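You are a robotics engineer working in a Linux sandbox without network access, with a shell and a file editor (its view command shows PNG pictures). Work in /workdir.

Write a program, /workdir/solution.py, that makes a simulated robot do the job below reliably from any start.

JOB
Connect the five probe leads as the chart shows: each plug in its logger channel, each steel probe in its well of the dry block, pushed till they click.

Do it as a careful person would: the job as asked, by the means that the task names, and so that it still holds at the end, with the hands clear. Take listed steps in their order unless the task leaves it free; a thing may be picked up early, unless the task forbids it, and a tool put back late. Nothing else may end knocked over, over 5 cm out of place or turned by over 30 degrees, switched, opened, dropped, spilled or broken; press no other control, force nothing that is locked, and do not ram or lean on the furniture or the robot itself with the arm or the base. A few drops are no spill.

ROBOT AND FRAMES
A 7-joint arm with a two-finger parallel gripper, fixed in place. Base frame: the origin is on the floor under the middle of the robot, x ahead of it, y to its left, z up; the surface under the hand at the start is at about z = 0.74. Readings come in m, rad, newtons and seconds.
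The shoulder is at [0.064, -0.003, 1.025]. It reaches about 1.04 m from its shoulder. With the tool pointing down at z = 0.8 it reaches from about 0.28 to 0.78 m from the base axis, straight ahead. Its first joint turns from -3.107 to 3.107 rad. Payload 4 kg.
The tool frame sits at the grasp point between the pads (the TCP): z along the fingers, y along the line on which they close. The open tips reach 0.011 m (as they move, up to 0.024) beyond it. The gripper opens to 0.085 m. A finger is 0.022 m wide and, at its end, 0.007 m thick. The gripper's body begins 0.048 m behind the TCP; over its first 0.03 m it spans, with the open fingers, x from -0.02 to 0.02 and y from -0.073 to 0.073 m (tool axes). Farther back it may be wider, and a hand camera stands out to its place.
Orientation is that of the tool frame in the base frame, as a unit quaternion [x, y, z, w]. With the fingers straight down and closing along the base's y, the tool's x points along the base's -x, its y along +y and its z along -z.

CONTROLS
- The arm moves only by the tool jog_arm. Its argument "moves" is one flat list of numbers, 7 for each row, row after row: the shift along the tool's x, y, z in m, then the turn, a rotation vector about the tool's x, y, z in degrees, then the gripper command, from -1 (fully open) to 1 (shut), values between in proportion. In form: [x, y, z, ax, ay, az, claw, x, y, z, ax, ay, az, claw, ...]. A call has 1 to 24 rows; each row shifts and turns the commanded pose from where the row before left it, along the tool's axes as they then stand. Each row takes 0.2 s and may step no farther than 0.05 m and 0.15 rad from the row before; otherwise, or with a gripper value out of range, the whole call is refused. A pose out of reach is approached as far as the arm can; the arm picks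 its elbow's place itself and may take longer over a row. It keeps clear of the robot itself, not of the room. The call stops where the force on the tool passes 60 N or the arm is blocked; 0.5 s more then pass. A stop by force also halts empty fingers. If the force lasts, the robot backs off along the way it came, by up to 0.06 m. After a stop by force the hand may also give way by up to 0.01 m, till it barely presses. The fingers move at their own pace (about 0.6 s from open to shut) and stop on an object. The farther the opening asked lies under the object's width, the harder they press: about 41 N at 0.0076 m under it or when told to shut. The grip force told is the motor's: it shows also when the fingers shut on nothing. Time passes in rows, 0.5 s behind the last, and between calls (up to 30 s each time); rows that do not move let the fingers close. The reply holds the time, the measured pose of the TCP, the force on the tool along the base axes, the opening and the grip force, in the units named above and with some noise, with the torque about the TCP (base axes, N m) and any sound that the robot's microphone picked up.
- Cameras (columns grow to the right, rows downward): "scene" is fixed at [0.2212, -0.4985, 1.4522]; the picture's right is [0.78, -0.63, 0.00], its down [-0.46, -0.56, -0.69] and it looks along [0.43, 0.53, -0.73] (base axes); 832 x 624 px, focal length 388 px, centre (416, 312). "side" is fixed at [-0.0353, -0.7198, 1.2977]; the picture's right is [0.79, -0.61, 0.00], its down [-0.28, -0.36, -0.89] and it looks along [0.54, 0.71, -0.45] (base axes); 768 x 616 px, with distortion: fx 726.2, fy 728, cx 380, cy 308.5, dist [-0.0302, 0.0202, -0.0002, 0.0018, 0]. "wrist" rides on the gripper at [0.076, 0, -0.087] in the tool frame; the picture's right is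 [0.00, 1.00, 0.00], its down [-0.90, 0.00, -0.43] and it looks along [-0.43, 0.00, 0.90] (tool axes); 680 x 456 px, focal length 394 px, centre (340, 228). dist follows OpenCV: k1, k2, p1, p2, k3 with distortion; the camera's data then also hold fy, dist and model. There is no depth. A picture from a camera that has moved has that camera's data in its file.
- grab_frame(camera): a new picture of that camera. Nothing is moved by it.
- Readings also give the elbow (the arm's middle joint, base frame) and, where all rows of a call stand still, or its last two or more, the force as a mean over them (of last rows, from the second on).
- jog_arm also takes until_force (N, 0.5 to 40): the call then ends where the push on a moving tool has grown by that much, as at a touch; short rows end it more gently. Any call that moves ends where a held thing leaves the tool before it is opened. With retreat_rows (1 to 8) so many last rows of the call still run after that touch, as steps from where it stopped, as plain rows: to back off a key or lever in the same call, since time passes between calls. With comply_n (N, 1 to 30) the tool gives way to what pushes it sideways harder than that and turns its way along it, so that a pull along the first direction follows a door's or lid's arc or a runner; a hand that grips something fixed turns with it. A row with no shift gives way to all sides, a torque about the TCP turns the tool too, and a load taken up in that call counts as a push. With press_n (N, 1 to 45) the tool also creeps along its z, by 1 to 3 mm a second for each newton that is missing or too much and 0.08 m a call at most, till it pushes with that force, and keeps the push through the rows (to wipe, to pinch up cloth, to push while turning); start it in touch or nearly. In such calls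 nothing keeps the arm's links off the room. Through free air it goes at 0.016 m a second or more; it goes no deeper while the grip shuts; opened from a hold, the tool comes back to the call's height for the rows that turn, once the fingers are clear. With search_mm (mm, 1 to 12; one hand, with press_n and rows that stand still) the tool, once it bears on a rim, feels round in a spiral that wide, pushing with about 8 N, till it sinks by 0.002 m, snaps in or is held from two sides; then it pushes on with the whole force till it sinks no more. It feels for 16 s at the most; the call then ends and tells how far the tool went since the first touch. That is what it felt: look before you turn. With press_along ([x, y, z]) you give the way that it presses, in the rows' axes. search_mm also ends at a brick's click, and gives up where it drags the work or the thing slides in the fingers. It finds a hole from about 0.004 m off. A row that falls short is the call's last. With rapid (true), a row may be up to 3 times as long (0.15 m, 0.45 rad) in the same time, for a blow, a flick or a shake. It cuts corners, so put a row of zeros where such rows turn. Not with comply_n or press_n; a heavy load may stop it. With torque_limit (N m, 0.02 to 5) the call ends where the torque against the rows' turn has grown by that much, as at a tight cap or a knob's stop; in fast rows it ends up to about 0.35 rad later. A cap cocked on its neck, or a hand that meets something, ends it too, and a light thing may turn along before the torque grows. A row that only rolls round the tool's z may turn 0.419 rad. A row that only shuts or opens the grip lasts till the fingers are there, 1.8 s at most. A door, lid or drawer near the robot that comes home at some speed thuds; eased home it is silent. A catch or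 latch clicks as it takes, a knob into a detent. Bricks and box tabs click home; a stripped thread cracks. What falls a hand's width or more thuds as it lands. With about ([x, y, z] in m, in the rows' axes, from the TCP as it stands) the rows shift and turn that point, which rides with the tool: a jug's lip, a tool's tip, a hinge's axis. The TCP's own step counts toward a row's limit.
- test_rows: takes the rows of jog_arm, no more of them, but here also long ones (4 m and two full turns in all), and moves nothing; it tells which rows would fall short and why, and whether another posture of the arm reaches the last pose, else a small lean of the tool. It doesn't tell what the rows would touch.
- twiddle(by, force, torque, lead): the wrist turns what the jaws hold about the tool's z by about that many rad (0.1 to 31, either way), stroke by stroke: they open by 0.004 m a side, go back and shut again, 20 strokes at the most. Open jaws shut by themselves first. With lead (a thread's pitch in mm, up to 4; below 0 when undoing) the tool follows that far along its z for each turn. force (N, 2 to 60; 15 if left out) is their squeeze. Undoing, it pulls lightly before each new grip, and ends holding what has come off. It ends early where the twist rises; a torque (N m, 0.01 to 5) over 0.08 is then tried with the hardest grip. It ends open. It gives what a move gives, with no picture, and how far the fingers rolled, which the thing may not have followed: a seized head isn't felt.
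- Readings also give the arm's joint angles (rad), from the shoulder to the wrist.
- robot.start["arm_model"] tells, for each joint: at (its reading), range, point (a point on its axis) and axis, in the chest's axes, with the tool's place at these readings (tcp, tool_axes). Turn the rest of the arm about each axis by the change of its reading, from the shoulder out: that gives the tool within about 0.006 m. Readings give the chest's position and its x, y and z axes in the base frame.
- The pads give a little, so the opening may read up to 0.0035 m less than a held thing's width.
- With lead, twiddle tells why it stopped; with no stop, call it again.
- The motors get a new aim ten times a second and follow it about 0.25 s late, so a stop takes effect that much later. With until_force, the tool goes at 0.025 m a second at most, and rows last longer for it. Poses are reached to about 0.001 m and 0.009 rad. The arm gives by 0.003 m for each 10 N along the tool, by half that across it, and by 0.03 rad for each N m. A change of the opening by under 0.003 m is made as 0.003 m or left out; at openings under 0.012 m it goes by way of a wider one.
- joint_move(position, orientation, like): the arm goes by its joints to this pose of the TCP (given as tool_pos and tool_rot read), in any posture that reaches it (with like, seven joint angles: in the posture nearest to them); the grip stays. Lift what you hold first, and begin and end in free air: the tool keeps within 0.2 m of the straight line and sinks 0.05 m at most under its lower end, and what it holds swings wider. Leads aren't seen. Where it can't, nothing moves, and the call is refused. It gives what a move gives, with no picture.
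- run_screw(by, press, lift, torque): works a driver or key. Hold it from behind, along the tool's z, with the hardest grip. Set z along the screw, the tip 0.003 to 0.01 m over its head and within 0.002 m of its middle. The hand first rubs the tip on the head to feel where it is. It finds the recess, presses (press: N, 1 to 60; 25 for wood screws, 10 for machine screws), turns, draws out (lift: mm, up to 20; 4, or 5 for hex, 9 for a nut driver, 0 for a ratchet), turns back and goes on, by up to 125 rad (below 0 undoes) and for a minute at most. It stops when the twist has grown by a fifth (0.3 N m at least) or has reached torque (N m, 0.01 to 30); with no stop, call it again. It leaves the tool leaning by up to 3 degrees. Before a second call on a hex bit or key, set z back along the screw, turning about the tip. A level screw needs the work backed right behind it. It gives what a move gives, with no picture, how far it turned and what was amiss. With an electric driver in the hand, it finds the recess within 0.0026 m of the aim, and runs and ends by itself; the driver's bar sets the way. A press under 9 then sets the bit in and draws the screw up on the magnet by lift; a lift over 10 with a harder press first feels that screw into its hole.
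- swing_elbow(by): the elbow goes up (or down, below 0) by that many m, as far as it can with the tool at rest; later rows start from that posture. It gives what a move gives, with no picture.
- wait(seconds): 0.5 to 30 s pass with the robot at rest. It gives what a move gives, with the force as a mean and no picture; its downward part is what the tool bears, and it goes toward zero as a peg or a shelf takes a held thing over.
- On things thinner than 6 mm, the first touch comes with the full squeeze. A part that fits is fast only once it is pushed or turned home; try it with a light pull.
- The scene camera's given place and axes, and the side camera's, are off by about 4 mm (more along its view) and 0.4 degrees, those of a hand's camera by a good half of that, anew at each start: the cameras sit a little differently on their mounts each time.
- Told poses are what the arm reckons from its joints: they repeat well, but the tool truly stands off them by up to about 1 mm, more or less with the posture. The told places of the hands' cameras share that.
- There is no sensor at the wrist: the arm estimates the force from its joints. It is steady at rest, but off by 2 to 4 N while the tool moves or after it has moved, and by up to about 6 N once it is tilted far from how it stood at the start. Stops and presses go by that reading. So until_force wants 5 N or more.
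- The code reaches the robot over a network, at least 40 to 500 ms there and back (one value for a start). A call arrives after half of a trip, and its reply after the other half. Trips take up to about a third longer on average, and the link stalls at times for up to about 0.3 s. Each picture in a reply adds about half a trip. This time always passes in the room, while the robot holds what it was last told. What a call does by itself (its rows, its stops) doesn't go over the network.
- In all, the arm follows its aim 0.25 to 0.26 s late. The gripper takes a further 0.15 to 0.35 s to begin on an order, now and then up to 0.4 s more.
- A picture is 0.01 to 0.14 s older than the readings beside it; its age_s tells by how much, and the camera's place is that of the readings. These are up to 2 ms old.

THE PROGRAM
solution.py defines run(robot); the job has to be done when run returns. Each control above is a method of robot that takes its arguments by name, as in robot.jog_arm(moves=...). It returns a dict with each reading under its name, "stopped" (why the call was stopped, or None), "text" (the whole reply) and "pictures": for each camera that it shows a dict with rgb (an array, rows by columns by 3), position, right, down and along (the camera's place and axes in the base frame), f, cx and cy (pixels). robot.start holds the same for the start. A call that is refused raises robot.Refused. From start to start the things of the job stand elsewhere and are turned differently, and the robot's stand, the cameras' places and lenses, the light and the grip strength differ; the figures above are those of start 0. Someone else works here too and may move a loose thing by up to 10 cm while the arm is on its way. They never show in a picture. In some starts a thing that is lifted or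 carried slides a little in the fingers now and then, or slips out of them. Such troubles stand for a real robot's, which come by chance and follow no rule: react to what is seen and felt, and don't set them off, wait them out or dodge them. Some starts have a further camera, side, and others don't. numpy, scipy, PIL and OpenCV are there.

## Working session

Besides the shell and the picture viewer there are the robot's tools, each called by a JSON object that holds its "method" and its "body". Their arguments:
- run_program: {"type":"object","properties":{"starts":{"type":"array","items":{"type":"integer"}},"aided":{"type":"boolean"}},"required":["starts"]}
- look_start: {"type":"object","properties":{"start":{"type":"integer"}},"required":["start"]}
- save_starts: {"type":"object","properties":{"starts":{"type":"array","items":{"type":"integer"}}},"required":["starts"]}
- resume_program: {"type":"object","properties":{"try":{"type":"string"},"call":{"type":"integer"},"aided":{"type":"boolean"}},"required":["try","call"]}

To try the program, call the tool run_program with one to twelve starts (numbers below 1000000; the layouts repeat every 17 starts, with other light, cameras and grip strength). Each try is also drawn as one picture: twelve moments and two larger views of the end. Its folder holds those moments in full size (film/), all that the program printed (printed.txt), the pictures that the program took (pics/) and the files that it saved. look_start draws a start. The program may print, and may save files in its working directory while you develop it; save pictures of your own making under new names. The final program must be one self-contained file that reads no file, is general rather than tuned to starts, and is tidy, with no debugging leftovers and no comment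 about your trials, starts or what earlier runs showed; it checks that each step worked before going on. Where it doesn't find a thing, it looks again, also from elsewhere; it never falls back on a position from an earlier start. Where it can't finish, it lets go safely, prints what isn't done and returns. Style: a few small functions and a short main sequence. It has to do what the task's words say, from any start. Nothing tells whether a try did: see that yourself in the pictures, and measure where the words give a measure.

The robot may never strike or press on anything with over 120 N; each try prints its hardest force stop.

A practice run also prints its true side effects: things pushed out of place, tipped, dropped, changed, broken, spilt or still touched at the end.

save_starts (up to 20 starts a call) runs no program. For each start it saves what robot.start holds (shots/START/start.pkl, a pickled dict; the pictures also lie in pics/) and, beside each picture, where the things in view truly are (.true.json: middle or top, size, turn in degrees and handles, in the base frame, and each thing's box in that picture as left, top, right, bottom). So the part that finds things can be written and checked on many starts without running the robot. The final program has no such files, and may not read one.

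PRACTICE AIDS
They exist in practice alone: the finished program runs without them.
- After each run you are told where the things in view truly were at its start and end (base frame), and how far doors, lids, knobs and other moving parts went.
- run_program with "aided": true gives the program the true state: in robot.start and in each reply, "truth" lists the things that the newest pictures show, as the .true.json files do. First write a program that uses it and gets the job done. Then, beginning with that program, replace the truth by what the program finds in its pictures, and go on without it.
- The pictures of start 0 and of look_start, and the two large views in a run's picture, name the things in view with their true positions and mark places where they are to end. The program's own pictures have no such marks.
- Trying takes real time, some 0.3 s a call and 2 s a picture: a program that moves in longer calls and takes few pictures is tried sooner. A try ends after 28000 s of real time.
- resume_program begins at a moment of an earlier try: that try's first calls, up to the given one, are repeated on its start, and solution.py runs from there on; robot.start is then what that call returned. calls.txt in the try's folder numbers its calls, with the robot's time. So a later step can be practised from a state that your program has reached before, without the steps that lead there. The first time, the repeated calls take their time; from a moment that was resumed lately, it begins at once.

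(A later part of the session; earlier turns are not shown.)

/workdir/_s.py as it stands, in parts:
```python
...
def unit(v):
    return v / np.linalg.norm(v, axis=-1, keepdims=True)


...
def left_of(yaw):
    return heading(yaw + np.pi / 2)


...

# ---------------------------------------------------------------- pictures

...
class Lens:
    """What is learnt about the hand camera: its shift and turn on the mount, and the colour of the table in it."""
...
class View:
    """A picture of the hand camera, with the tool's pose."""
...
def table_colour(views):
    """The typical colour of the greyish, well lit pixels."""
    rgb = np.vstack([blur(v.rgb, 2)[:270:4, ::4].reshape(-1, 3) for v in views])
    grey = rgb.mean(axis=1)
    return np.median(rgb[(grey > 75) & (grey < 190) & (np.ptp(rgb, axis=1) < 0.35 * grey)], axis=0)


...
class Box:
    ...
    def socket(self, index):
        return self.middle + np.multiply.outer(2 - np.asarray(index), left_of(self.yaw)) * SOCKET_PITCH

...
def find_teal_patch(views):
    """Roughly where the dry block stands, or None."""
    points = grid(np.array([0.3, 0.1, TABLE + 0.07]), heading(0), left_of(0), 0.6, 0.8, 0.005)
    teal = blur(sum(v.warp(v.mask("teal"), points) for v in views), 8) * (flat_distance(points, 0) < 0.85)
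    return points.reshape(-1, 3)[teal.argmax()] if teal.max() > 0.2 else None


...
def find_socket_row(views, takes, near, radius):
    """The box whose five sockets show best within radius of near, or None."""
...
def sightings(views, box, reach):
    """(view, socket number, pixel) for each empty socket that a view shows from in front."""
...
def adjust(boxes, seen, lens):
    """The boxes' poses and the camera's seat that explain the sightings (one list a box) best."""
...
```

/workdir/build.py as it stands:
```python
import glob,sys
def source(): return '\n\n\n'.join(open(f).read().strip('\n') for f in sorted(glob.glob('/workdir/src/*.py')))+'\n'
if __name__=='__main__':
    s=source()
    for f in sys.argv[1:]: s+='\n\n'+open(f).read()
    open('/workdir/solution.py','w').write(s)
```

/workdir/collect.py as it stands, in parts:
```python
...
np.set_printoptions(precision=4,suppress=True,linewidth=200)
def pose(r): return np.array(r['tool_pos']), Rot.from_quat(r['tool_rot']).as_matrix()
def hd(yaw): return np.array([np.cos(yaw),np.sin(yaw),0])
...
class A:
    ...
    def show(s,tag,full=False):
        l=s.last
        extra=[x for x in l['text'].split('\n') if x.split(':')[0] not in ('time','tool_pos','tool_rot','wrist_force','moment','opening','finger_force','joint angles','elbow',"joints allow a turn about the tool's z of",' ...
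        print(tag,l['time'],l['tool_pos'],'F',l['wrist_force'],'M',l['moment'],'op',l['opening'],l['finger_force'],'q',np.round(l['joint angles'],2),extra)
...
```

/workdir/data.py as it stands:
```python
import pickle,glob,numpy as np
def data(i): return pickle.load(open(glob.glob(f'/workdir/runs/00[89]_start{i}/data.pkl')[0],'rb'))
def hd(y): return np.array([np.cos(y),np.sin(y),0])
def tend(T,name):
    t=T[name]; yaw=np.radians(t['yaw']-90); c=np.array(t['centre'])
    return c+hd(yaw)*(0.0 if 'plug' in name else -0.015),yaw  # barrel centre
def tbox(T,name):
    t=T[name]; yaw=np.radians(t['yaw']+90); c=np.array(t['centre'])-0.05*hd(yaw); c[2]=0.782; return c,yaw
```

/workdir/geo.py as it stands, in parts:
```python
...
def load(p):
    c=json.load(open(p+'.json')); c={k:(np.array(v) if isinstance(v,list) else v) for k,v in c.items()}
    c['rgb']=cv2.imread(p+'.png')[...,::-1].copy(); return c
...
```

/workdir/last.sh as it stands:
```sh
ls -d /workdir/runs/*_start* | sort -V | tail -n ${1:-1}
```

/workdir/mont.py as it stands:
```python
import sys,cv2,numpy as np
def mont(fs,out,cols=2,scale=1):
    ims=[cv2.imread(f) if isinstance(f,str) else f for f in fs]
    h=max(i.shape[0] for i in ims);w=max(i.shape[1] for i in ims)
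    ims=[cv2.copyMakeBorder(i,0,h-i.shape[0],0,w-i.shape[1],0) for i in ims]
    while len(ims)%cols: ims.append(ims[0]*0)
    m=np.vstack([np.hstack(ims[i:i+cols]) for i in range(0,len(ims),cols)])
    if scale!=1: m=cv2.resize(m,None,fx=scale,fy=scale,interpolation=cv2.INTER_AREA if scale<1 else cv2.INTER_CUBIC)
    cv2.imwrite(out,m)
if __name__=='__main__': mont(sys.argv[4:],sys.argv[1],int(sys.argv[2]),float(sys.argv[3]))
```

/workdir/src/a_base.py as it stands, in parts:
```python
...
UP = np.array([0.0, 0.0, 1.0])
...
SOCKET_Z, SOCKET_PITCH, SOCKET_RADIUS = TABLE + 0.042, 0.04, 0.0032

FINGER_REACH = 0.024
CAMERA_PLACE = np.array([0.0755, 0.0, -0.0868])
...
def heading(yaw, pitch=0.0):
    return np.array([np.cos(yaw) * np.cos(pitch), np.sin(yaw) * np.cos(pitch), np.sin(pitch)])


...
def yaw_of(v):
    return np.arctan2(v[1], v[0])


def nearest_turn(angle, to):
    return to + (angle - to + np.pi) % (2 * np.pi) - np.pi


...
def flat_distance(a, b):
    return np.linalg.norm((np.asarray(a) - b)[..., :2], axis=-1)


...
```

View /workdir/v/top2.png

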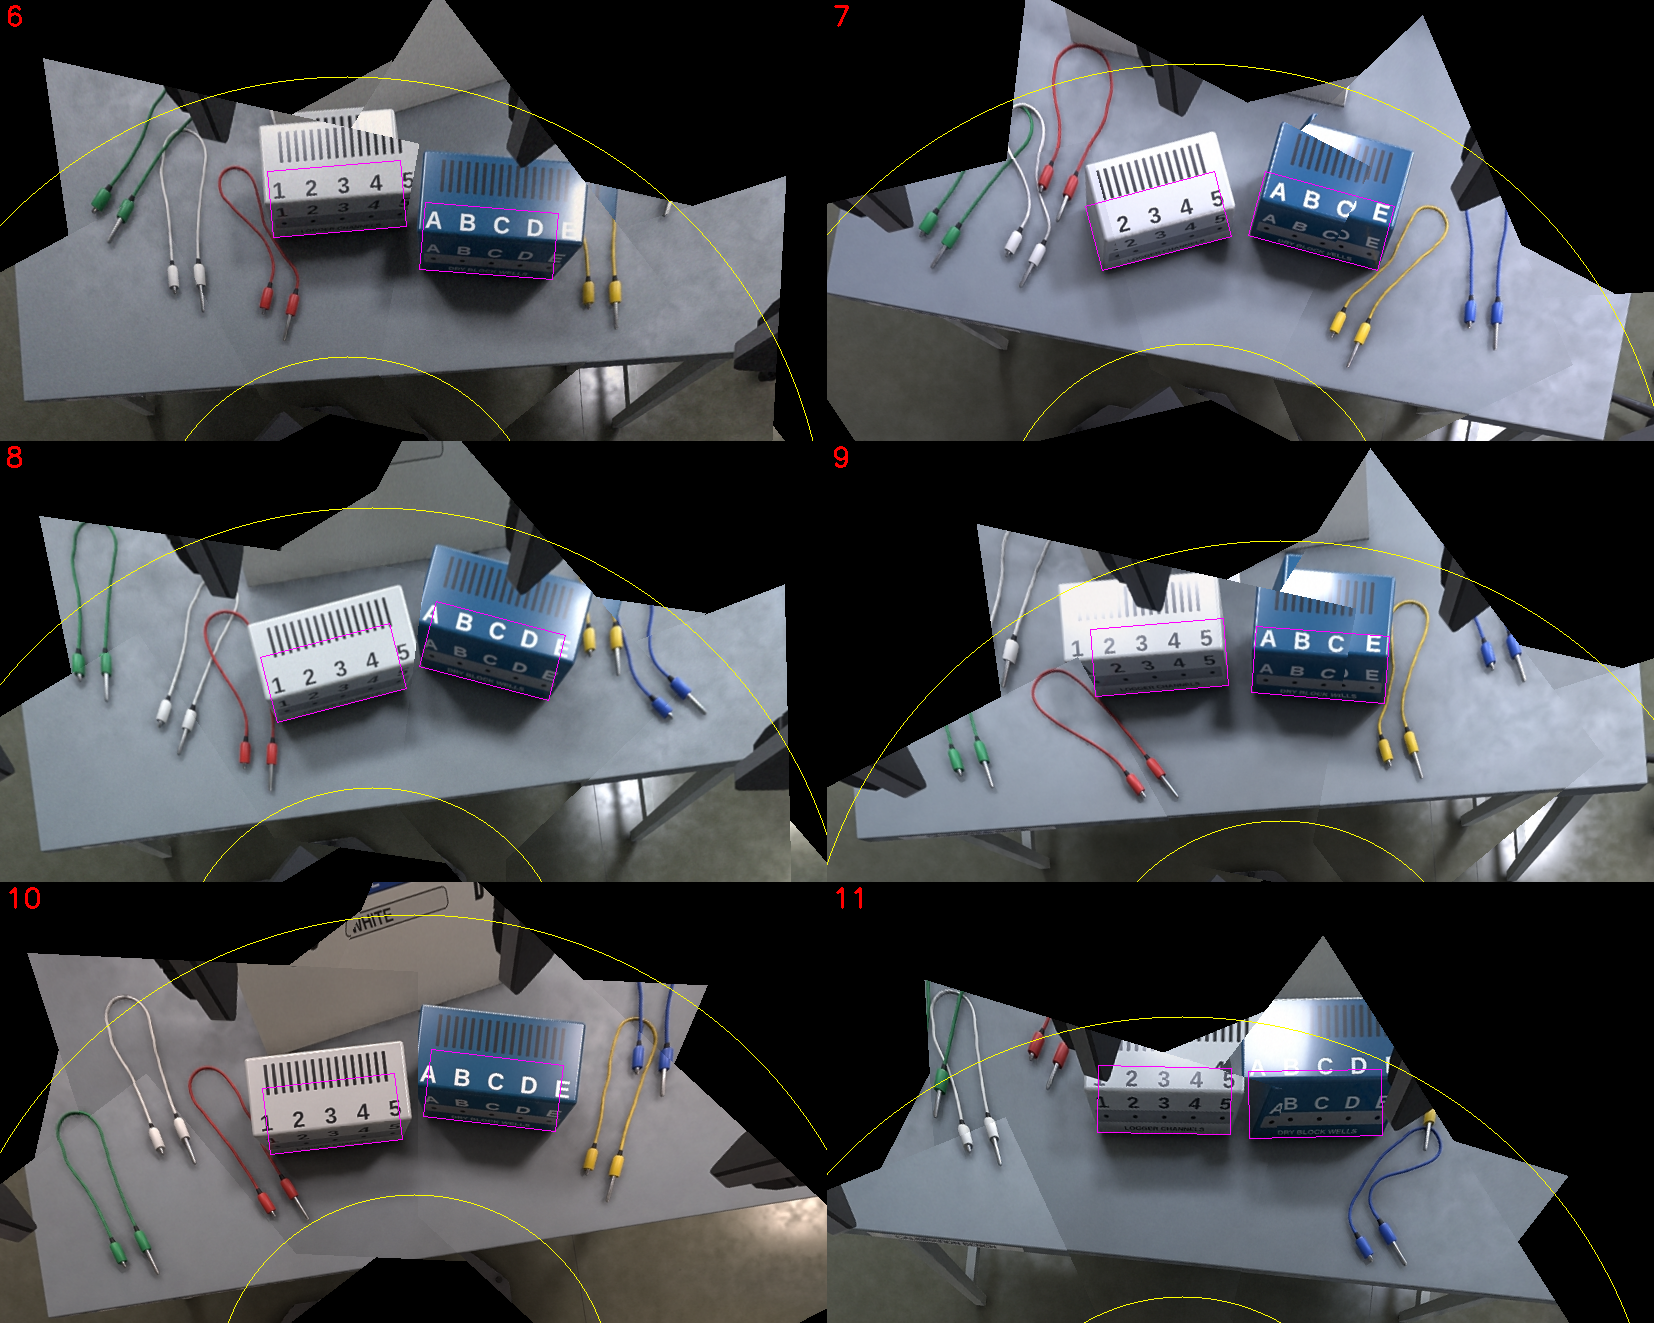

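View /workdir/v/top.png

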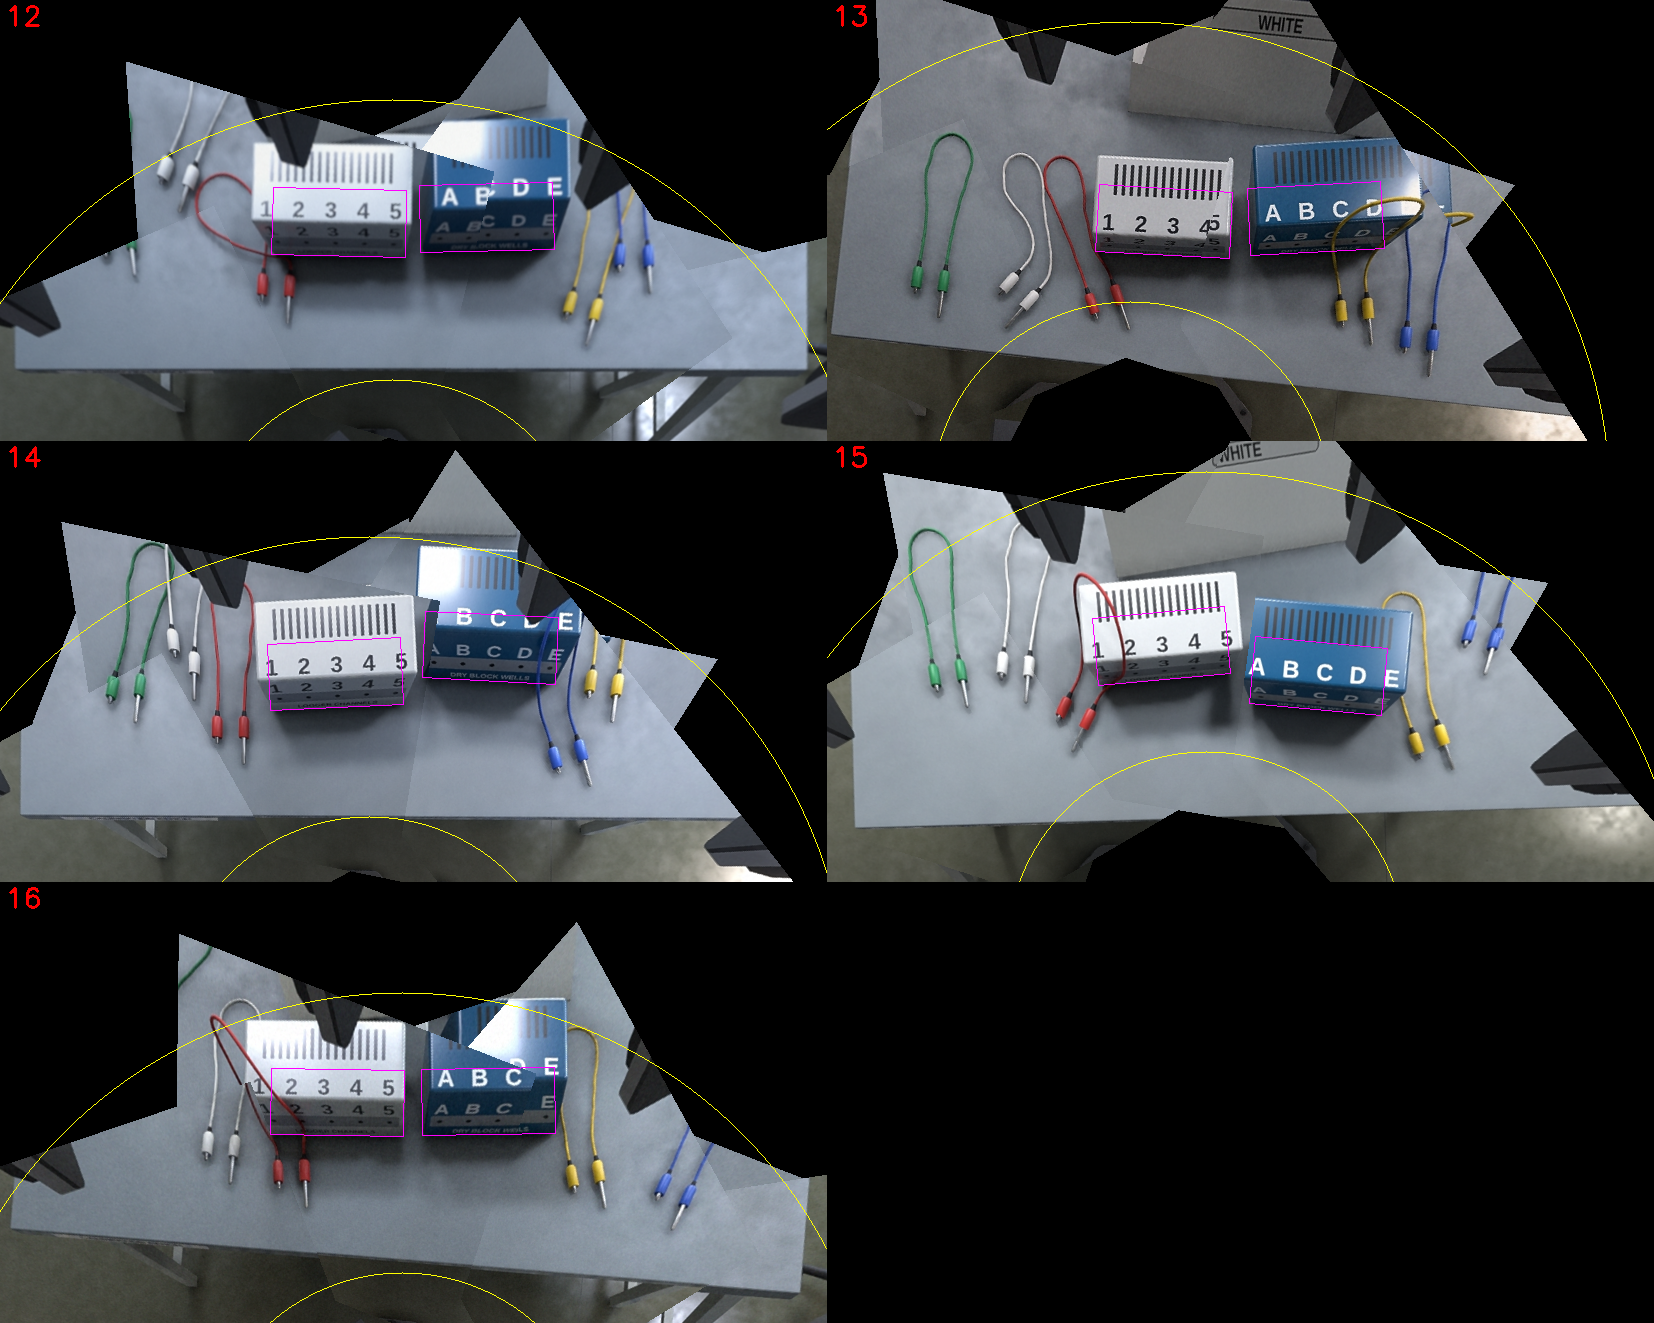

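```bash
cd /workdir && python3 - <<'E'
import pickle,numpy as np
for i in (0,3,9):
    s=pickle.load(open(f'shots/{i}/start.pkl','rb'))
    print(s['chest position'],s['chest axes'][0],[ (np.round(j['point'],3).tolist(),j['range']) for j in s['arm_model']['joints']] if 'joints' in s['arm_model'] else s['arm_model'])
print(s['text'])
E
cat > src/f_arm.py <<'E'
# ---------------------------------------------------------------- the arm

@dataclass
class Pose:
    """The tool: its -x points along yaw, tilt leans the fingers that way and roll turns them about that line."""
    place: np.ndarray
    yaw: float
    tilt: float = 0.0
    roll: float = 0.0

    @property
    def axes(self):
        return Rotation.from_euler("ZXY", [self.yaw, self.roll, -self.tilt]).as_matrix() * [-1, 1, -1]

    def shifted(self, by):
        return replace(self, place=self.place + by)

    def at_height(self, z):
        return replace(self, place=at_height(self.place, z))

    def from_tool(self, points):
        return self.place + points @ self.axes.T


class Arm:
    """The robot's controls in terms of poses. Yaw is counted on through full turns, as the last joint is."""

    def __init__(self, robot):
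        self.robot, self.reading, self.claw = robot, robot.start, -1.0
        self.shoulder = np.array(robot.start["chest position"]) + SHOULDER

    def azimuth(self, place):
        return yaw_of(place - self.shoulder)

    def polar(self, radius, azimuth, z):
        return at_height(self.shoulder + radius * heading(azimuth), z)

    @property
    def pose(self):
        place = np.array(self.reading["tool_pos"])
        axes = Rotation.from_quat(self.reading["tool_rot"]).as_matrix()
        yaw, roll, lean_back = Rotation.from_matrix(axes * [-1, 1, -1]).as_euler("ZXY")
        wound = self.azimuth(place) + self.reading["joint angles"][6] - np.pi
        return Pose(place, nearest_turn(yaw, wound), -lean_back, roll)

    @property
    def force(self):
        return np.array(self.reading["wrist_force"])

    def between(self, start, goal, step, swing=False):
        """Poses a row apart from start to goal: along a straight line, or swinging round the shoulder."""
        ends = np.array([[*p.place, p.yaw, p.tilt, p.roll, flat_distance(p.place, self.shoulder), self.azimuth(p.place)]
                         for p in (start, goal)])
        change = ends[1] - ends[0]
        length = np.linalg.norm([change[2], change[6], change[7] * ends[:, 6].max()] if swing else change[:3])
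        count = int(max(length / step, np.abs(change[3:6]).sum() / 0.13)) + 1
        return [Pose(self.polar(v[6], v[7], v[2]) if swing else v[:3], *v[3:6])
                for v in np.linspace(*ends, count + 1)[1:]]

    def rows(self, poses):
        return [[*(b.place - a.place) @ a.axes, *Rotation.from_matrix(a.axes.T @ b.axes).as_rotvec(degrees=True), self.claw]
                for a, b in zip([self.pose] + poses, poses)]

    def jog(self, rows, **options):
        """Runs the rows; False if they were stopped."""
        for first in range(0, len(rows), 24):
            self.reading = self.robot.jog_arm(moves=np.ravel(rows[first:first + 24]).tolist(), **options)
            if self.reading["stopped"]:
                return False
        return True

    def go(self, *goals, step=0.03, swing=False, **options):
        poses = [self.pose]
        for goal in goals:
            poses += self.between(poses[-1], goal, step, swing)
        return self.jog(self.rows(poses[1:]), **options)

    def rest(self, rows=1, **options):
        return self.jog([[0, 0, 0, 0, 0, 0, self.claw]] * rows, **options)

    def open_to(self, width):
        self.claw = 1 - 2 * width / 0.085
        self.rest()

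    def picture(self):
        self.reading = self.robot.grab_frame(camera="wrist")
        return self.reading["pictures"]["wrist"]
E
sed -i 's/^FINGER_REACH = 0.024/SHOULDER = np.array([0.064, -0.003, 0.0])\nFINGER_REACH = 0.024/' src/a_base.py
python3 -c "
from data import *
d=data(0); print(d['out'][0]['last'].keys())"; ls runs | tail -5; cat runs/009_start0/calls.txt | head
```

```text
[-0.0, -0.0, 1.0248] [1.0, -0.0002, 0.0] {'at': [0.92363, 0.29932, 0.00454, 1.43134, -0.00105, 1.41075, 2.2218], 'range': [[-3.05433, 3.05433], [-2.19911, 2.19911], [-3.05433, 3.05433], [0.03491, 2.53073], [-3.05433, 3.05433], [-2.04204, 2.04204], [-3.05433, 3.05433]], 'point': [[0.06, 0.0, -0.1284], [0.0643, -0.0032, 0.0], [0.1068, 0.0424, 0.201], [0.1391, 0.0958, 0.402], [0.2588, 0.2633, 0.3688], [0.3221, 0.3465, 0.352], [0.322, 0.3466, 0.1845]], 'axis': [[0.0, 0.0, 1.0], [-0.7978, 0.6029, 0.0], [-0.1778, -0.2353, -0.9555], [-0.7952, 0.6063, -0.0013], [-0.5988, -0.7849, 0.1592], [-0.7951, 0.6065, -0.0002], [-0.0002, 0.0, 1.0]], 'slides': [False, False, False, False, False, False, False], 'tcp': [0.3221, 0.3466, 0.0425], 'tool_axes': [[-1.0, 0.0006, -0.0002], [0.0006, 1.0, 0.0], [0.0002, 0.0, -1.0]]}
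[-0.0001, -0.0, 1.0248] [1.0, 0.0, 0.0] {'at': [1.21475, 0.3454, -0.01466, 1.41372, 0.00489, 1.3816, 1.9141], 'range': [[-3.05433, 3.05433], [-2.19911, 2.19911], [-3.05433, 3.05433], [0.03491, 2.53073], [-3.05433, 3.05433], [-2.04204, 2.04204], [-3.05433, 3.05433]], 'point': [[0.06, 0.0, -0.1284], [0.065, -0.0019, 0.0], [0.0958, 0.0626, 0.198], [0.1147, 0.1315, 0.396], [0.1772, 0.3266, 0.357], [0.2119, 0.4247, 0.3372], [0.2117, 0.425, 0.1697]], 'axis': [[0.0, 0.0, 1.0], [-0.9373, 0.3487, 0.0], [-0.118, -0.3173, -0.941], [-0.942, 0.3357, 0.005], [-0.3289, -0.9257, 0.187], [-0.9423, 0.3348, 0.0002], [-0.0002, -0.0011, 1.0]], 'slides': [False, False, False, False, False, False, False], 'tcp': [0.2118, 0.4251, 0.0277], 'tool_axes': [[-1.0, -0.0019, -0.0002], [-0.0019, 1.0, 0.0011], [0.0002, 0.0011, -1.0]]}
[-0.0001, -0.0, 1.0248] [1.0, 0.0004, 0.0] {'at': [1.46014, 0.35884, -0.05742, 1.46049, 0.02112, 1.32244, 1.62281], 'range': [[-3.05433, 3.05433], [-2.19911, 2.19911], [-3.05433, 3.05433], [0.03491, 2.53073], [-3.05433, 3.05433], [-2.04204, 2.04204], [-3.05433, 3.05433]], 'point': [[0.06, 0.0, -0.1284], [0.0653, -0.0006, 0.0], [0.0798, 0.0721, 0.197], [0.0816, 0.1459, 0.3941], [0.0857, 0.3481, 0.343], [0.0909, 0.4506, 0.317], [0.0907, 0.4507, 0.1496]], 'axis': [[0.0, 0.0, 1.0], [-0.9939, 0.1104, 0.0], [-0.0388, -0.3491, -0.9363], [-0.9982, 0.0568, 0.0202], [-0.0501, -0.9681, 0.2455], [-0.9987, 0.0516, -0.0003], [-0.0003, -0.0004, 1.0]], 'slides': [False, False, False, False, False, False, False], 'tcp': [0.0908, 0.4508, 0.0075], 'tool_axes': [[-1.0, -0.0004, -0.0003], [-0.0004, 1.0, 0.0004], [0.0003, 0.0004, -1.0]]}
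time: 0.0
tool_pos: [0.0907, 0.4508, 1.0323]
tool_rot: [0.0, 1.0, 0.0, 0.0]
wrist_force: [0.0, 0.0, 0.0]
moment: [0.0, 0.0, 0.0]
opening: 0.0852
finger_force: 0.1
joint angles: [1.461, 0.36, -0.058, 1.461, 0.021, 1.323, 1.623]
elbow: [0.082, 0.1461, 1.4191]
chest position: [-0.0001, -0.0, 1.0248]
chest axes: [[1.0, 0.0004, 0.0], [-0.0004, 1.0, 0.0], [0.0, 0.0, 1.0]]
dict_keys(['stopped', 'time', 'tool_pos', 'tool_rot', 'wrist_force', 'moment', 'opening', 'finger_force', 'joint angles', 'elbow', "joints allow a turn about the tool's z of", 'chest position', 'chest axes', 'truth'])
009_start15
009_start16
009_start7
009_start8
009_start9
1 1.1 s jog_arm
2 6.2 s joint_move
3 7.2 s jog_arm
4 7.3 s grab_frame
5 9.3 s jog_arm
6 9.4 s grab_frame
7 11.4 s jog_arm
8 11.5 s grab_frame
9 14.1 s jog_arm
10 14.2 s grab_frame
```

```bash
cd /workdir && sed -i '/^SHOULDER = /d' src/a_base.py && sed -i 's|self.shoulder = np.array(robot.start\["chest position"\]) + SHOULDER|self.shoulder = robot.start["chest position"] + at_height(robot.start["arm_model"]["point"][0], 0)|' src/f_arm.py
cat > xlib.py <<'E'
np.set_printoptions(precision=4,suppress=True,linewidth=200)
import pickle
STD=('time','tool_pos','tool_rot','wrist_force','moment','opening','finger_force','joint angles','elbow',"joints allow a turn about the tool's z of",'chest position','chest axes')
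def show(arm,tag):
    l=arm.reading
    print(tag,l['time'],l['tool_pos'],'F',l['wrist_force'],'M',l['moment'],'op',l['opening'],[x for x in l['text'].split('\n') if x.split(':')[0] not in STD])
TT={}
def snap(arm,cam='scene'):
    r=arm.robot.grab_frame(camera=cam)
    for t in r.get('truth',[]): TT[t['name']]=t
    return r['pictures'][cam]
def tend(name):
    t=TT[name]; yaw=np.radians(t['yaw']-90); c=np.array(t['centre'])
    return c+heading(yaw)*(0.015 if 'plug' in name else 0.0),yaw
def xboxes(arm):
    robot=arm.robot; lens=Lens(np.zeros(6),np.ones(3))
    arm.go(arm.pose.at_height(1.12))
    A0=0.6;P=Pose(arm.polar(0.33,A0,1.12),A0-0.3)
    arm.reading=robot.joint_move(position=P.place.tolist(),orientation=Rotation.from_matrix(P.axes).as_quat().tolist(),like=[A0,0.1,0,1.7,0,1.3,2.8])
    V=[]
    for A in (0.6,-0.1):
        arm.go(Pose(arm.polar(0.33,A,1.12),A-0.3),swing=True); V.append(View(arm.picture(),lens))
    lens.table_colour=table_colour(V); snap(arm); F=[]; boxes=[]
    for nm,k in (('probe logger','plug'),('dry block','probe')):
        t=TT[nm]; yaw=np.radians(t['yaw']+90); c=np.array(t['centre'])-0.05*heading(yaw); boxes.append(Box(k,at_height(c,SOCKET_Z),yaw))
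        for d,z in ((0.06,0.98),(0.05,0.89)):
            p=at_height(c-heading(yaw)*d,z); arm.go(Pose(p,min(yaw,arm.azimuth(p)-0.15),0.1),swing=True); F.append(View(arm.picture(),lens))
    for reach in (0.006,0.003):
        boxes,lens=adjust(boxes,[sightings(F+V,x,reach) for x in boxes],lens)
        for v in F+V: v.use(lens)
    print(boxes,lens)
    return boxes,lens
def xpick(arm,name,tilt=0.1):
    snap(arm); front,yaw=tend(name); print(name,TT[name])
    yaw=nearest_turn(yaw,arm.azimuth(front)-np.pi)
    G=Pose(front-heading(yaw)*0.018,yaw,tilt); G=G.shifted(-G.axes[:,2]*0.0195)
    arm.claw=1-2*0.026/0.085
    arm.go(arm.pose.at_height(0.95)); arm.go(G.at_height(0.95),swing=True); arm.go(G.shifted(UP*0.02)); arm.go(G,step=0.007); arm.open_to(0); show(arm,'grip')
    P=arm.pose
    return (front-P.place)@P.axes
def seat_pose(arm,box,i,front,tilt,gap,branch):
    P=Pose(np.zeros(3),box.yaw,tilt); P.place=box.socket(i)-heading(box.yaw)*gap-P.axes@front
    P.yaw=nearest_turn(P.yaw,arm.azimuth(P.place)+(0 if branch>0 else -2*np.pi)); return P
E
cat > x1.py <<'E'
def run(robot):
    arm=Arm(robot); boxes,lens=xboxes(arm)
    front=xpick(arm,'yellow probe'); print('front',front)
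    P=arm.pose
    for z in (0.85,0.95,1.05,1.15,1.25):
        arm.go(P.at_height(z),step=0.02); arm.rest(3); snap(arm); print(z,TT['yellow plug'],arm.force)
    S=seat_pose(arm,boxes[1],0,front,0.1,0.046,1)
    arm.go(replace(P,yaw=S.yaw).at_height(1.25),step=0.02); snap(arm); print(TT['yellow plug'])
    for u in (0.25,0.5,0.75,1):
        Q=replace(S,place=P.place+(S.place-P.place)*u).at_height(1.25-0.35*u); arm.go(Q,step=0.02); snap(arm); print(u,TT['yellow plug'])
    arm.go(S,step=0.015); arm.rest(3); show(arm,'pre'); arm.picture(); snap(arm)
    arm.rest(3,press_n=20,search_mm=4,press_along=(heading(S.yaw)@S.axes).tolist()); show(arm,'press'); print((arm.pose.place-S.place)@heading(S.yaw))
    arm.picture(); snap(arm)
    pickle.dump((boxes[0].__dict__,boxes[1].__dict__,lens.__dict__),open('st.pkl','wb'))
E
python3 build.py xlib.py x1.py
```

```text
(no output)
```

{"method": "run_program", "body": {"starts": [4], "aided": true}}

```text
start 4: the program crashed; ended at 7 s after 4 calls; force stops 0; side effects: none; picture: runs/010_start4/film.png
truly, at the start (base frame, m): red lead middle [0.494, 0.196, 0.743]; red plug middle [0.363, 0.193, 0.747], turned -80.0 degrees; red probe middle [0.355, 0.151, 0.747], turned -80.0 degrees; yellow lead middle [0.502, -0.364, 0.743]; yellow plug middle [0.371, -0.357, 0.747], turned -84.0 degrees; yellow probe middle [0.36, -0.399, 0.747], turned -84.0 degrees; green lead middle [0.602, 0.412, 0.743]; green plug middle [0.471, 0.405, 0.747], turned -78.0 degrees; green probe middle [0.464, 0.363, 0.747], turned -78.0 degrees; blue lead middle [0.656, -0.466, 0.743]; blue plug middle [0.528, -0.44, 0.747], turned -93.0 degrees; blue probe middle [0.511, -0.48, 0.747], turned -93.0 degrees; white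 lead middle [0.456, 0.345, 0.743]; white plug middle [0.33, 0.31, 0.747], turned -66.0 degrees; white probe middle [0.333, 0.268, 0.747], turned -66.0 degrees; probe logger middle [0.511, 0.057, 0.783], turned -83.0 degrees
truly, at the end (base frame, m): red lead middle [0.494, 0.196, 0.743]; red plug middle [0.363, 0.193, 0.747], turned -80.0 degrees; red probe middle [0.355, 0.151, 0.747], turned -80.0 degrees; yellow lead middle [0.502, -0.364, 0.743]; yellow plug middle [0.371, -0.357, 0.747], turned -84.0 degrees; yellow probe middle [0.36, -0.399, 0.747], turned -84.0 degrees; green lead middle [0.602, 0.412, 0.743]; green plug middle [0.471, 0.405, 0.747], turned -78.0 degrees; green probe middle [0.464, 0.363, 0.747], turned -78.0 degrees; blue lead middle [0.656, -0.466, 0.743]; blue plug middle [0.528, -0.44, 0.747], turned -93.0 degrees; blue probe middle [0.511, -0.48, 0.747], turned -93.0 degrees; white lead middle [0.456, 0.345, 0.743]; white plug middle [0.33, 0.31, 0.747], turned -66.0 degrees; white probe middle [0.333, 0.268, 0.747], turned -66.0 degrees; probe logger middle [0.511, 0.057, 0.783], turned -83.0 degrees
Traceback (most recent call last):
  File "solution.py", line 409, in run
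    arm=Arm(robot); boxes,lens=xboxes(arm)
                               ~~~~~~^^^^^
  File "solution.py", line 384, in xboxes
    arm.go(Pose(arm.polar(0.33,A,1.12),A-0.3),swing=True); V.append(View(arm.picture(),lens))
    ~~~~~~^^^^^^^^^^^^^^^^^^^^^^^^^^^^^^^^^^^^^^^^^^^^^^^
  File "solution.py", line 346, in go
    poses = [self.pose]
             ^^^^^^^^^
  File "solution.py", line 313, in pose
    place = np.array(self.reading["tool_pos"])
                     ~~~~~~~~~~~~^^^^^^^^^^^^
KeyError: 'tool_pos'
```

```bash
cd /workdir && python3 - <<'E'
import re
s=open('src/f_arm.py').read()
s=s.replace('''        self.reading = self.robot.grab_frame(camera="wrist")
        return self.reading["pictures"]["wrist"]''','''        return self.robot.grab_frame(camera="wrist")["pictures"]["wrist"]''')
open('src/f_arm.py','w').write(s)
E
python3 build.py xlib.py x1.py
```

```text
(no output)
```

{"method": "run_program", "body": {"starts": [4], "aided": true}}

```text
start 4: the program crashed; ended at 15 s after 11 calls; force stops 0; side effects: none; picture: runs/011_start4/film.png
truly, at the start (base frame, m): red lead middle [0.494, 0.196, 0.743]; red plug middle [0.363, 0.193, 0.747], turned -80.0 degrees; red probe middle [0.355, 0.151, 0.747], turned -80.0 degrees; yellow lead middle [0.502, -0.364, 0.743]; yellow plug middle [0.371, -0.357, 0.747], turned -84.0 degrees; yellow probe middle [0.36, -0.399, 0.747], turned -84.0 degrees; green lead middle [0.602, 0.412, 0.743]; green plug middle [0.471, 0.405, 0.747], turned -78.0 degrees; green probe middle [0.464, 0.363, 0.747], turned -78.0 degrees; blue lead middle [0.656, -0.466, 0.743]; blue plug middle [0.528, -0.44, 0.747], turned -93.0 degrees; blue probe middle [0.511, -0.48, 0.747], turned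 -93.0 degrees; white lead middle [0.456, 0.345, 0.743]; white plug middle [0.33, 0.31, 0.747], turned -66.0 degrees; white probe middle [0.333, 0.268, 0.747], turned -66.0 degrees; probe logger middle [0.511, 0.057, 0.783], turned -83.0 degrees
truly, at the end (base frame, m): red lead middle [0.494, 0.196, 0.743]; red plug middle [0.363, 0.193, 0.747], turned -80.0 degrees; red probe middle [0.355, 0.151, 0.747], turned -80.0 degrees; yellow lead middle [0.502, -0.364, 0.743]; yellow plug middle [0.371, -0.357, 0.747], turned -84.0 degrees; yellow probe middle [0.36, -0.399, 0.747], turned -84.0 degrees; green lead middle [0.602, 0.412, 0.743]; green plug middle [0.471, 0.405, 0.747], turned -78.0 degrees; green probe middle [0.464, 0.363, 0.747], turned -78.0 degrees; blue lead middle [0.656, -0.466, 0.743]; blue plug middle [0.528, -0.44, 0.747], turned -93.0 degrees; blue probe middle [0.511, -0.48, 0.747], turned -93.0 degrees; white lead middle [0.456, 0.345, 0.743]; white plug middle [0.33, 0.31, 0.747], turned -66.0 degrees; white probe middle [0.333, 0.268, 0.747], turned -66.0 degrees; probe logger middle [0.511, 0.057, 0.783], turned -83.0 degrees
Traceback (most recent call last):
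  File "solution.py", line 408, in run
    arm=Arm(robot); boxes,lens=xboxes(arm)
                               ~~~~~~^^^^^
  File "solution.py", line 386, in xboxes
    t=TT[nm]; yaw=np.radians(t['yaw']+90); c=np.array(t['centre'])-0.05*heading(yaw); boxes.append(Box(k,at_height(c,SOCKET_Z),yaw))
      ~~^^^^
KeyError: 'dry block'
```

```bash
cd /workdir && python3 - <<'E'
s=open('xlib.py').read()
a=s.index("    lens.table_colour=table_colour(V)"); b=s.index("    for reach in (0.006,0.003)")
s=s[:a]+'''    lens.table_colour=table_colour(V); snap(arm); F=[]; boxes=[]
    p=find_teal_patch(V); near=p-0.05*unit(p*[1,1,0]); yaw=arm.azimuth(p)
    for k in ('probe','plug'):
        p=at_height(near-heading(yaw)*0.06,0.98); arm.go(Pose(p,min(yaw,arm.azimuth(p)-0.15),0.1),swing=True); F.append(View(arm.picture(),lens))
        b=find_socket_row(F[-1:],k,near,0.1); boxes.insert(0,b); yaw=b.yaw
        p=at_height(b.middle-heading(yaw)*0.05,0.89); arm.go(Pose(p,min(yaw,arm.azimuth(p)-0.15),0.1),swing=True); F.append(View(arm.picture(),lens))
        near=b.middle+0.22*left_of(yaw)
'''+s[b:]
open('xlib.py','w').write(s)
E
python3 build.py xlib.py x1.py
```

```text
(no output)
```

{"method": "run_program", "body": {"starts": [4], "aided": true}}

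```text
start 4: the program ran to its end; ended at 84 s after 53 calls; force stops 0; side effects: tp yellow lead probe is still touched; picture: runs/012_start4/film.png
truly, at the start (base frame, m): red lead middle [0.494, 0.196, 0.743]; red plug middle [0.363, 0.193, 0.747], turned -80.0 degrees; red probe middle [0.355, 0.151, 0.747], turned -80.0 degrees; yellow lead middle [0.502, -0.364, 0.743]; yellow plug middle [0.371, -0.357, 0.747], turned -84.0 degrees; yellow probe middle [0.36, -0.399, 0.747], turned -84.0 degrees; green lead middle [0.602, 0.412, 0.743]; green plug middle [0.471, 0.405, 0.747], turned -78.0 degrees; green probe middle [0.464, 0.363, 0.747], turned -78.0 degrees; blue lead middle [0.656, -0.466, 0.743]; blue plug middle [0.528, -0.44, 0.747], turned -93.0 degrees; blue probe middle [0.511, -0.48, 0.747], turned -93.0 degrees; white lead middle [0.456, 0.345, 0.743]; white plug middle [0.33, 0.31, 0.747], turned -66.0 degrees; white probe middle [0.333, 0.268, 0.747], turned -66.0 degrees; probe logger middle [0.511, 0.057, 0.783], turned -83.0 degrees
truly, at the end (base frame, m): red lead middle [0.494, 0.196, 0.743]; red plug middle [0.363, 0.193, 0.747], turned -80.0 degrees; red probe middle [0.355, 0.151, 0.747], turned -80.0 degrees; yellow lead middle [0.264, -0.152, 0.737]; yellow plug middle [0.316, -0.313, 0.748], turned 39.0 degrees; yellow probe middle [0.424, -0.096, 0.782], turned 86.0 degrees; green lead middle [0.602, 0.412, 0.743]; green plug middle [0.471, 0.405, 0.747], turned -78.0 degrees; green probe middle [0.464, 0.363, 0.747], turned -78.0 degrees; blue lead middle [0.656, -0.466, 0.743]; blue plug middle [0.528, -0.44, 0.747], turned -93.0 degrees; blue probe middle [0.511, -0.48, 0.747], turned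 -93.0 degrees; white lead middle [0.456, 0.345, 0.743]; white plug middle [0.33, 0.31, 0.747], turned -66.0 degrees; white probe middle [0.333, 0.268, 0.747], turned -66.0 degrees; dry block middle [0.484, -0.181, 0.791], turned -94.0 degrees
782 ]), yaw=np.float64(-0.07791511392435947))] Lens(mount=array([ 0.0012,  0.0031,  0.0035, -0.0002,  0.0009, -0.0001]), table_colour=array([111.4361, 121.9103, 134.8748], dtype=float32))
yellow probe {'name': 'yellow probe', 'centre': [0.36, -0.399, 0.747], 'size': [0.014, 0.014, 0.08], 'yaw': -84.0, 'tilt': 90, 'foot_top_z': [0.74, 0.755]}
grip 34.2 [0.38, -0.3972, 0.7665] F [0.8, -0.2, 0.8] M [0.0, 0.0, 0.0] op 0.0144 ['mean force: [0.77, -0.21, 0.67]']
front [-0.0179 -0.0003  0.0215]
0.85 {'name': 'yellow plug', 'centre': [0.371, -0.355, 0.748], 'size': [0.014, 0.014, 0.05], 'yaw': -84.0, 'tilt': 90, 'foot_top_z': [0.739, 0.757]} [ 1.2 -0.5  0. ]
0.95 {'name': 'yellow plug', 'centre': [0.37, -0.349, 0.748], 'size': [0.014, 0.014, 0.05], 'yaw': -84.0, 'tilt': 90, 'foot_top_z': [0.738, 0.757]} [-0.3 -1.1  0.5]
1.05 {'name': 'yellow plug', 'centre': [0.365, -0.348, 0.752], 'size': [0.014, 0.014, 0.05], 'yaw': -154.0, 'tilt': 67, 'foot_top_z': [0.735, 0.77]} [ 0.7 -0.9 -0.5]
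1.15 {'name': 'yellow plug', 'centre': [0.36, -0.348, 0.758], 'size': [0.014, 0.014, 0.05], 'yaw': 154.0, 'tilt': 46, 'foot_top_z': [0.734, 0.782]} [ 0.  -0.8 -0.3]
1.25 {'name': 'yellow plug', 'centre': [0.41, -0.364, 0.764], 'size': [0.014, 0.014, 0.05], 'yaw': 108.0, 'tilt': 17, 'foot_top_z': [0.737, 0.79]} [-0.5 -0.4  0.3]
{'name': 'yellow plug', 'centre': [0.322, -0.358, 0.781], 'size': [0.014, 0.014, 0.05], 'yaw': -129.0, 'tilt': 1, 'foot_top_z': [0.757, 0.806]}
0.25 {'name': 'yellow plug', 'centre': [0.317, -0.342, 0.76], 'size': [0.014, 0.014, 0.05], 'yaw': -122.0, 'tilt': 38, 'foot_top_z': [0.734, 0.786]}
0.5 {'name': 'yellow plug', 'centre': [0.32, -0.332, 0.752], 'size': [0.014, 0.014, 0.05], 'yaw': -102.0, 'tilt': 71, 'foot_top_z': [0.736, 0.768]}
0.75 {'name': 'yellow plug', 'centre': [0.322, -0.328, 0.748], 'size': [0.014, 0.014, 0.05], 'yaw': 13.0, 'tilt': 90, 'foot_top_z': [0.739, 0.756]}
1 {'name': 'yellow plug', 'centre': [0.315, -0.328, 0.748], 'size': [0.014, 0.014, 0.05], 'yaw': -166.0, 'tilt': 90, 'foot_top_z': [0.737, 0.758]}
pre 74.9 [0.3724, -0.0914, 0.8] F [0.9, 0.9, 0.1] M [-0.28, 0.06, 0.05] op 0.0144 ['mean force: [0.53, 1.18, 0.3]']
press 83.0 [0.4069, -0.0944, 0.8015] F [-0.6, -0.4, 0.2] M [0.12, -0.09, -0.03] op 0.0144 ['mean force: [-8.24, 0.41, 1.05]', 'the tool went since the first touch: [0.0102, -0.0011, 0.0012]', 'stopped in row 3: it sank and bears again, or is held from two sides; the commanded pose is now the measured one']
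0.034322852945593695
```

```bash
cd /workdir && D=$(sh last.sh) && ls $D/pics | grep png | tr '\n' ' '; cat $D/calls.txt | tail -42 | tr '\n' ';'; python3 - <<'E'
import glob,cv2
from mont import mont
D='runs/012_start4'
fs=sorted(glob.glob(D+'/pics/*scene.png'))
ims=[cv2.imread(f) for f in fs[2:]]
print(ims[0].shape,len(ims))
mont(ims,'v/a.png',4,0.55)
E
```

```text
000_scene.png 000_side.png 000_wrist.png 005_wrist.png 007_wrist.png 008_scene.png 010_wrist.png 012_wrist.png 015_wrist.png 018_wrist.png 019_scene.png 029_scene.png 032_scene.png 035_scene.png 038_scene.png 041_scene.png 044_scene.png 046_scene.png 048_scene.png 050_scene.png 052_scene.png 055_wrist.png 056_scene.png 059_wrist.png 060_scene.png 12 18.4 s jog_arm;13 18.7 s grab_frame;14 20.7 s jog_arm;15 21.0 s grab_frame;16 21.8 s grab_frame;17 23.4 s jog_arm;18 29.0 s jog_arm;19 31.1 s jog_arm;20 32.6 s jog_arm;21 34.2 s jog_arm;22 36.0 s jog_arm;23 37.5 s jog_arm;24 37.8 s grab_frame;25 40.0 s jog_arm;26 41.4 s jog_arm;27 41.7 s grab_frame;28 43.9 s jog_arm;29 45.3 s jog_arm;30 45.7 s grab_frame;31 47.7 s jog_arm;32 49.1 s jog_arm;33 49.4 s grab_frame;34 51.8 s jog_arm;35 53.2 s jog_arm;36 53.6 s grab_frame;37 59.1 s jog_arm;38 59.4 s grab_frame;39 62.4 s jog_arm;40 62.7 s grab_frame;41 65.1 s jog_arm;42 65.4 s grab_frame;43 67.5 s jog_arm;44 67.9 s grab_frame;45 70.1 s jog_arm;46 70.4 s grab_frame;47 72.8 s jog_arm;48 74.9 s jog_arm;49 75.2 s grab_frame;50 75.7 s grab_frame;51 83.0 s jog_arm;52 83.3 s grab_frame;53 83.8 s grab_frame;(624, 832, 3) 13
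```

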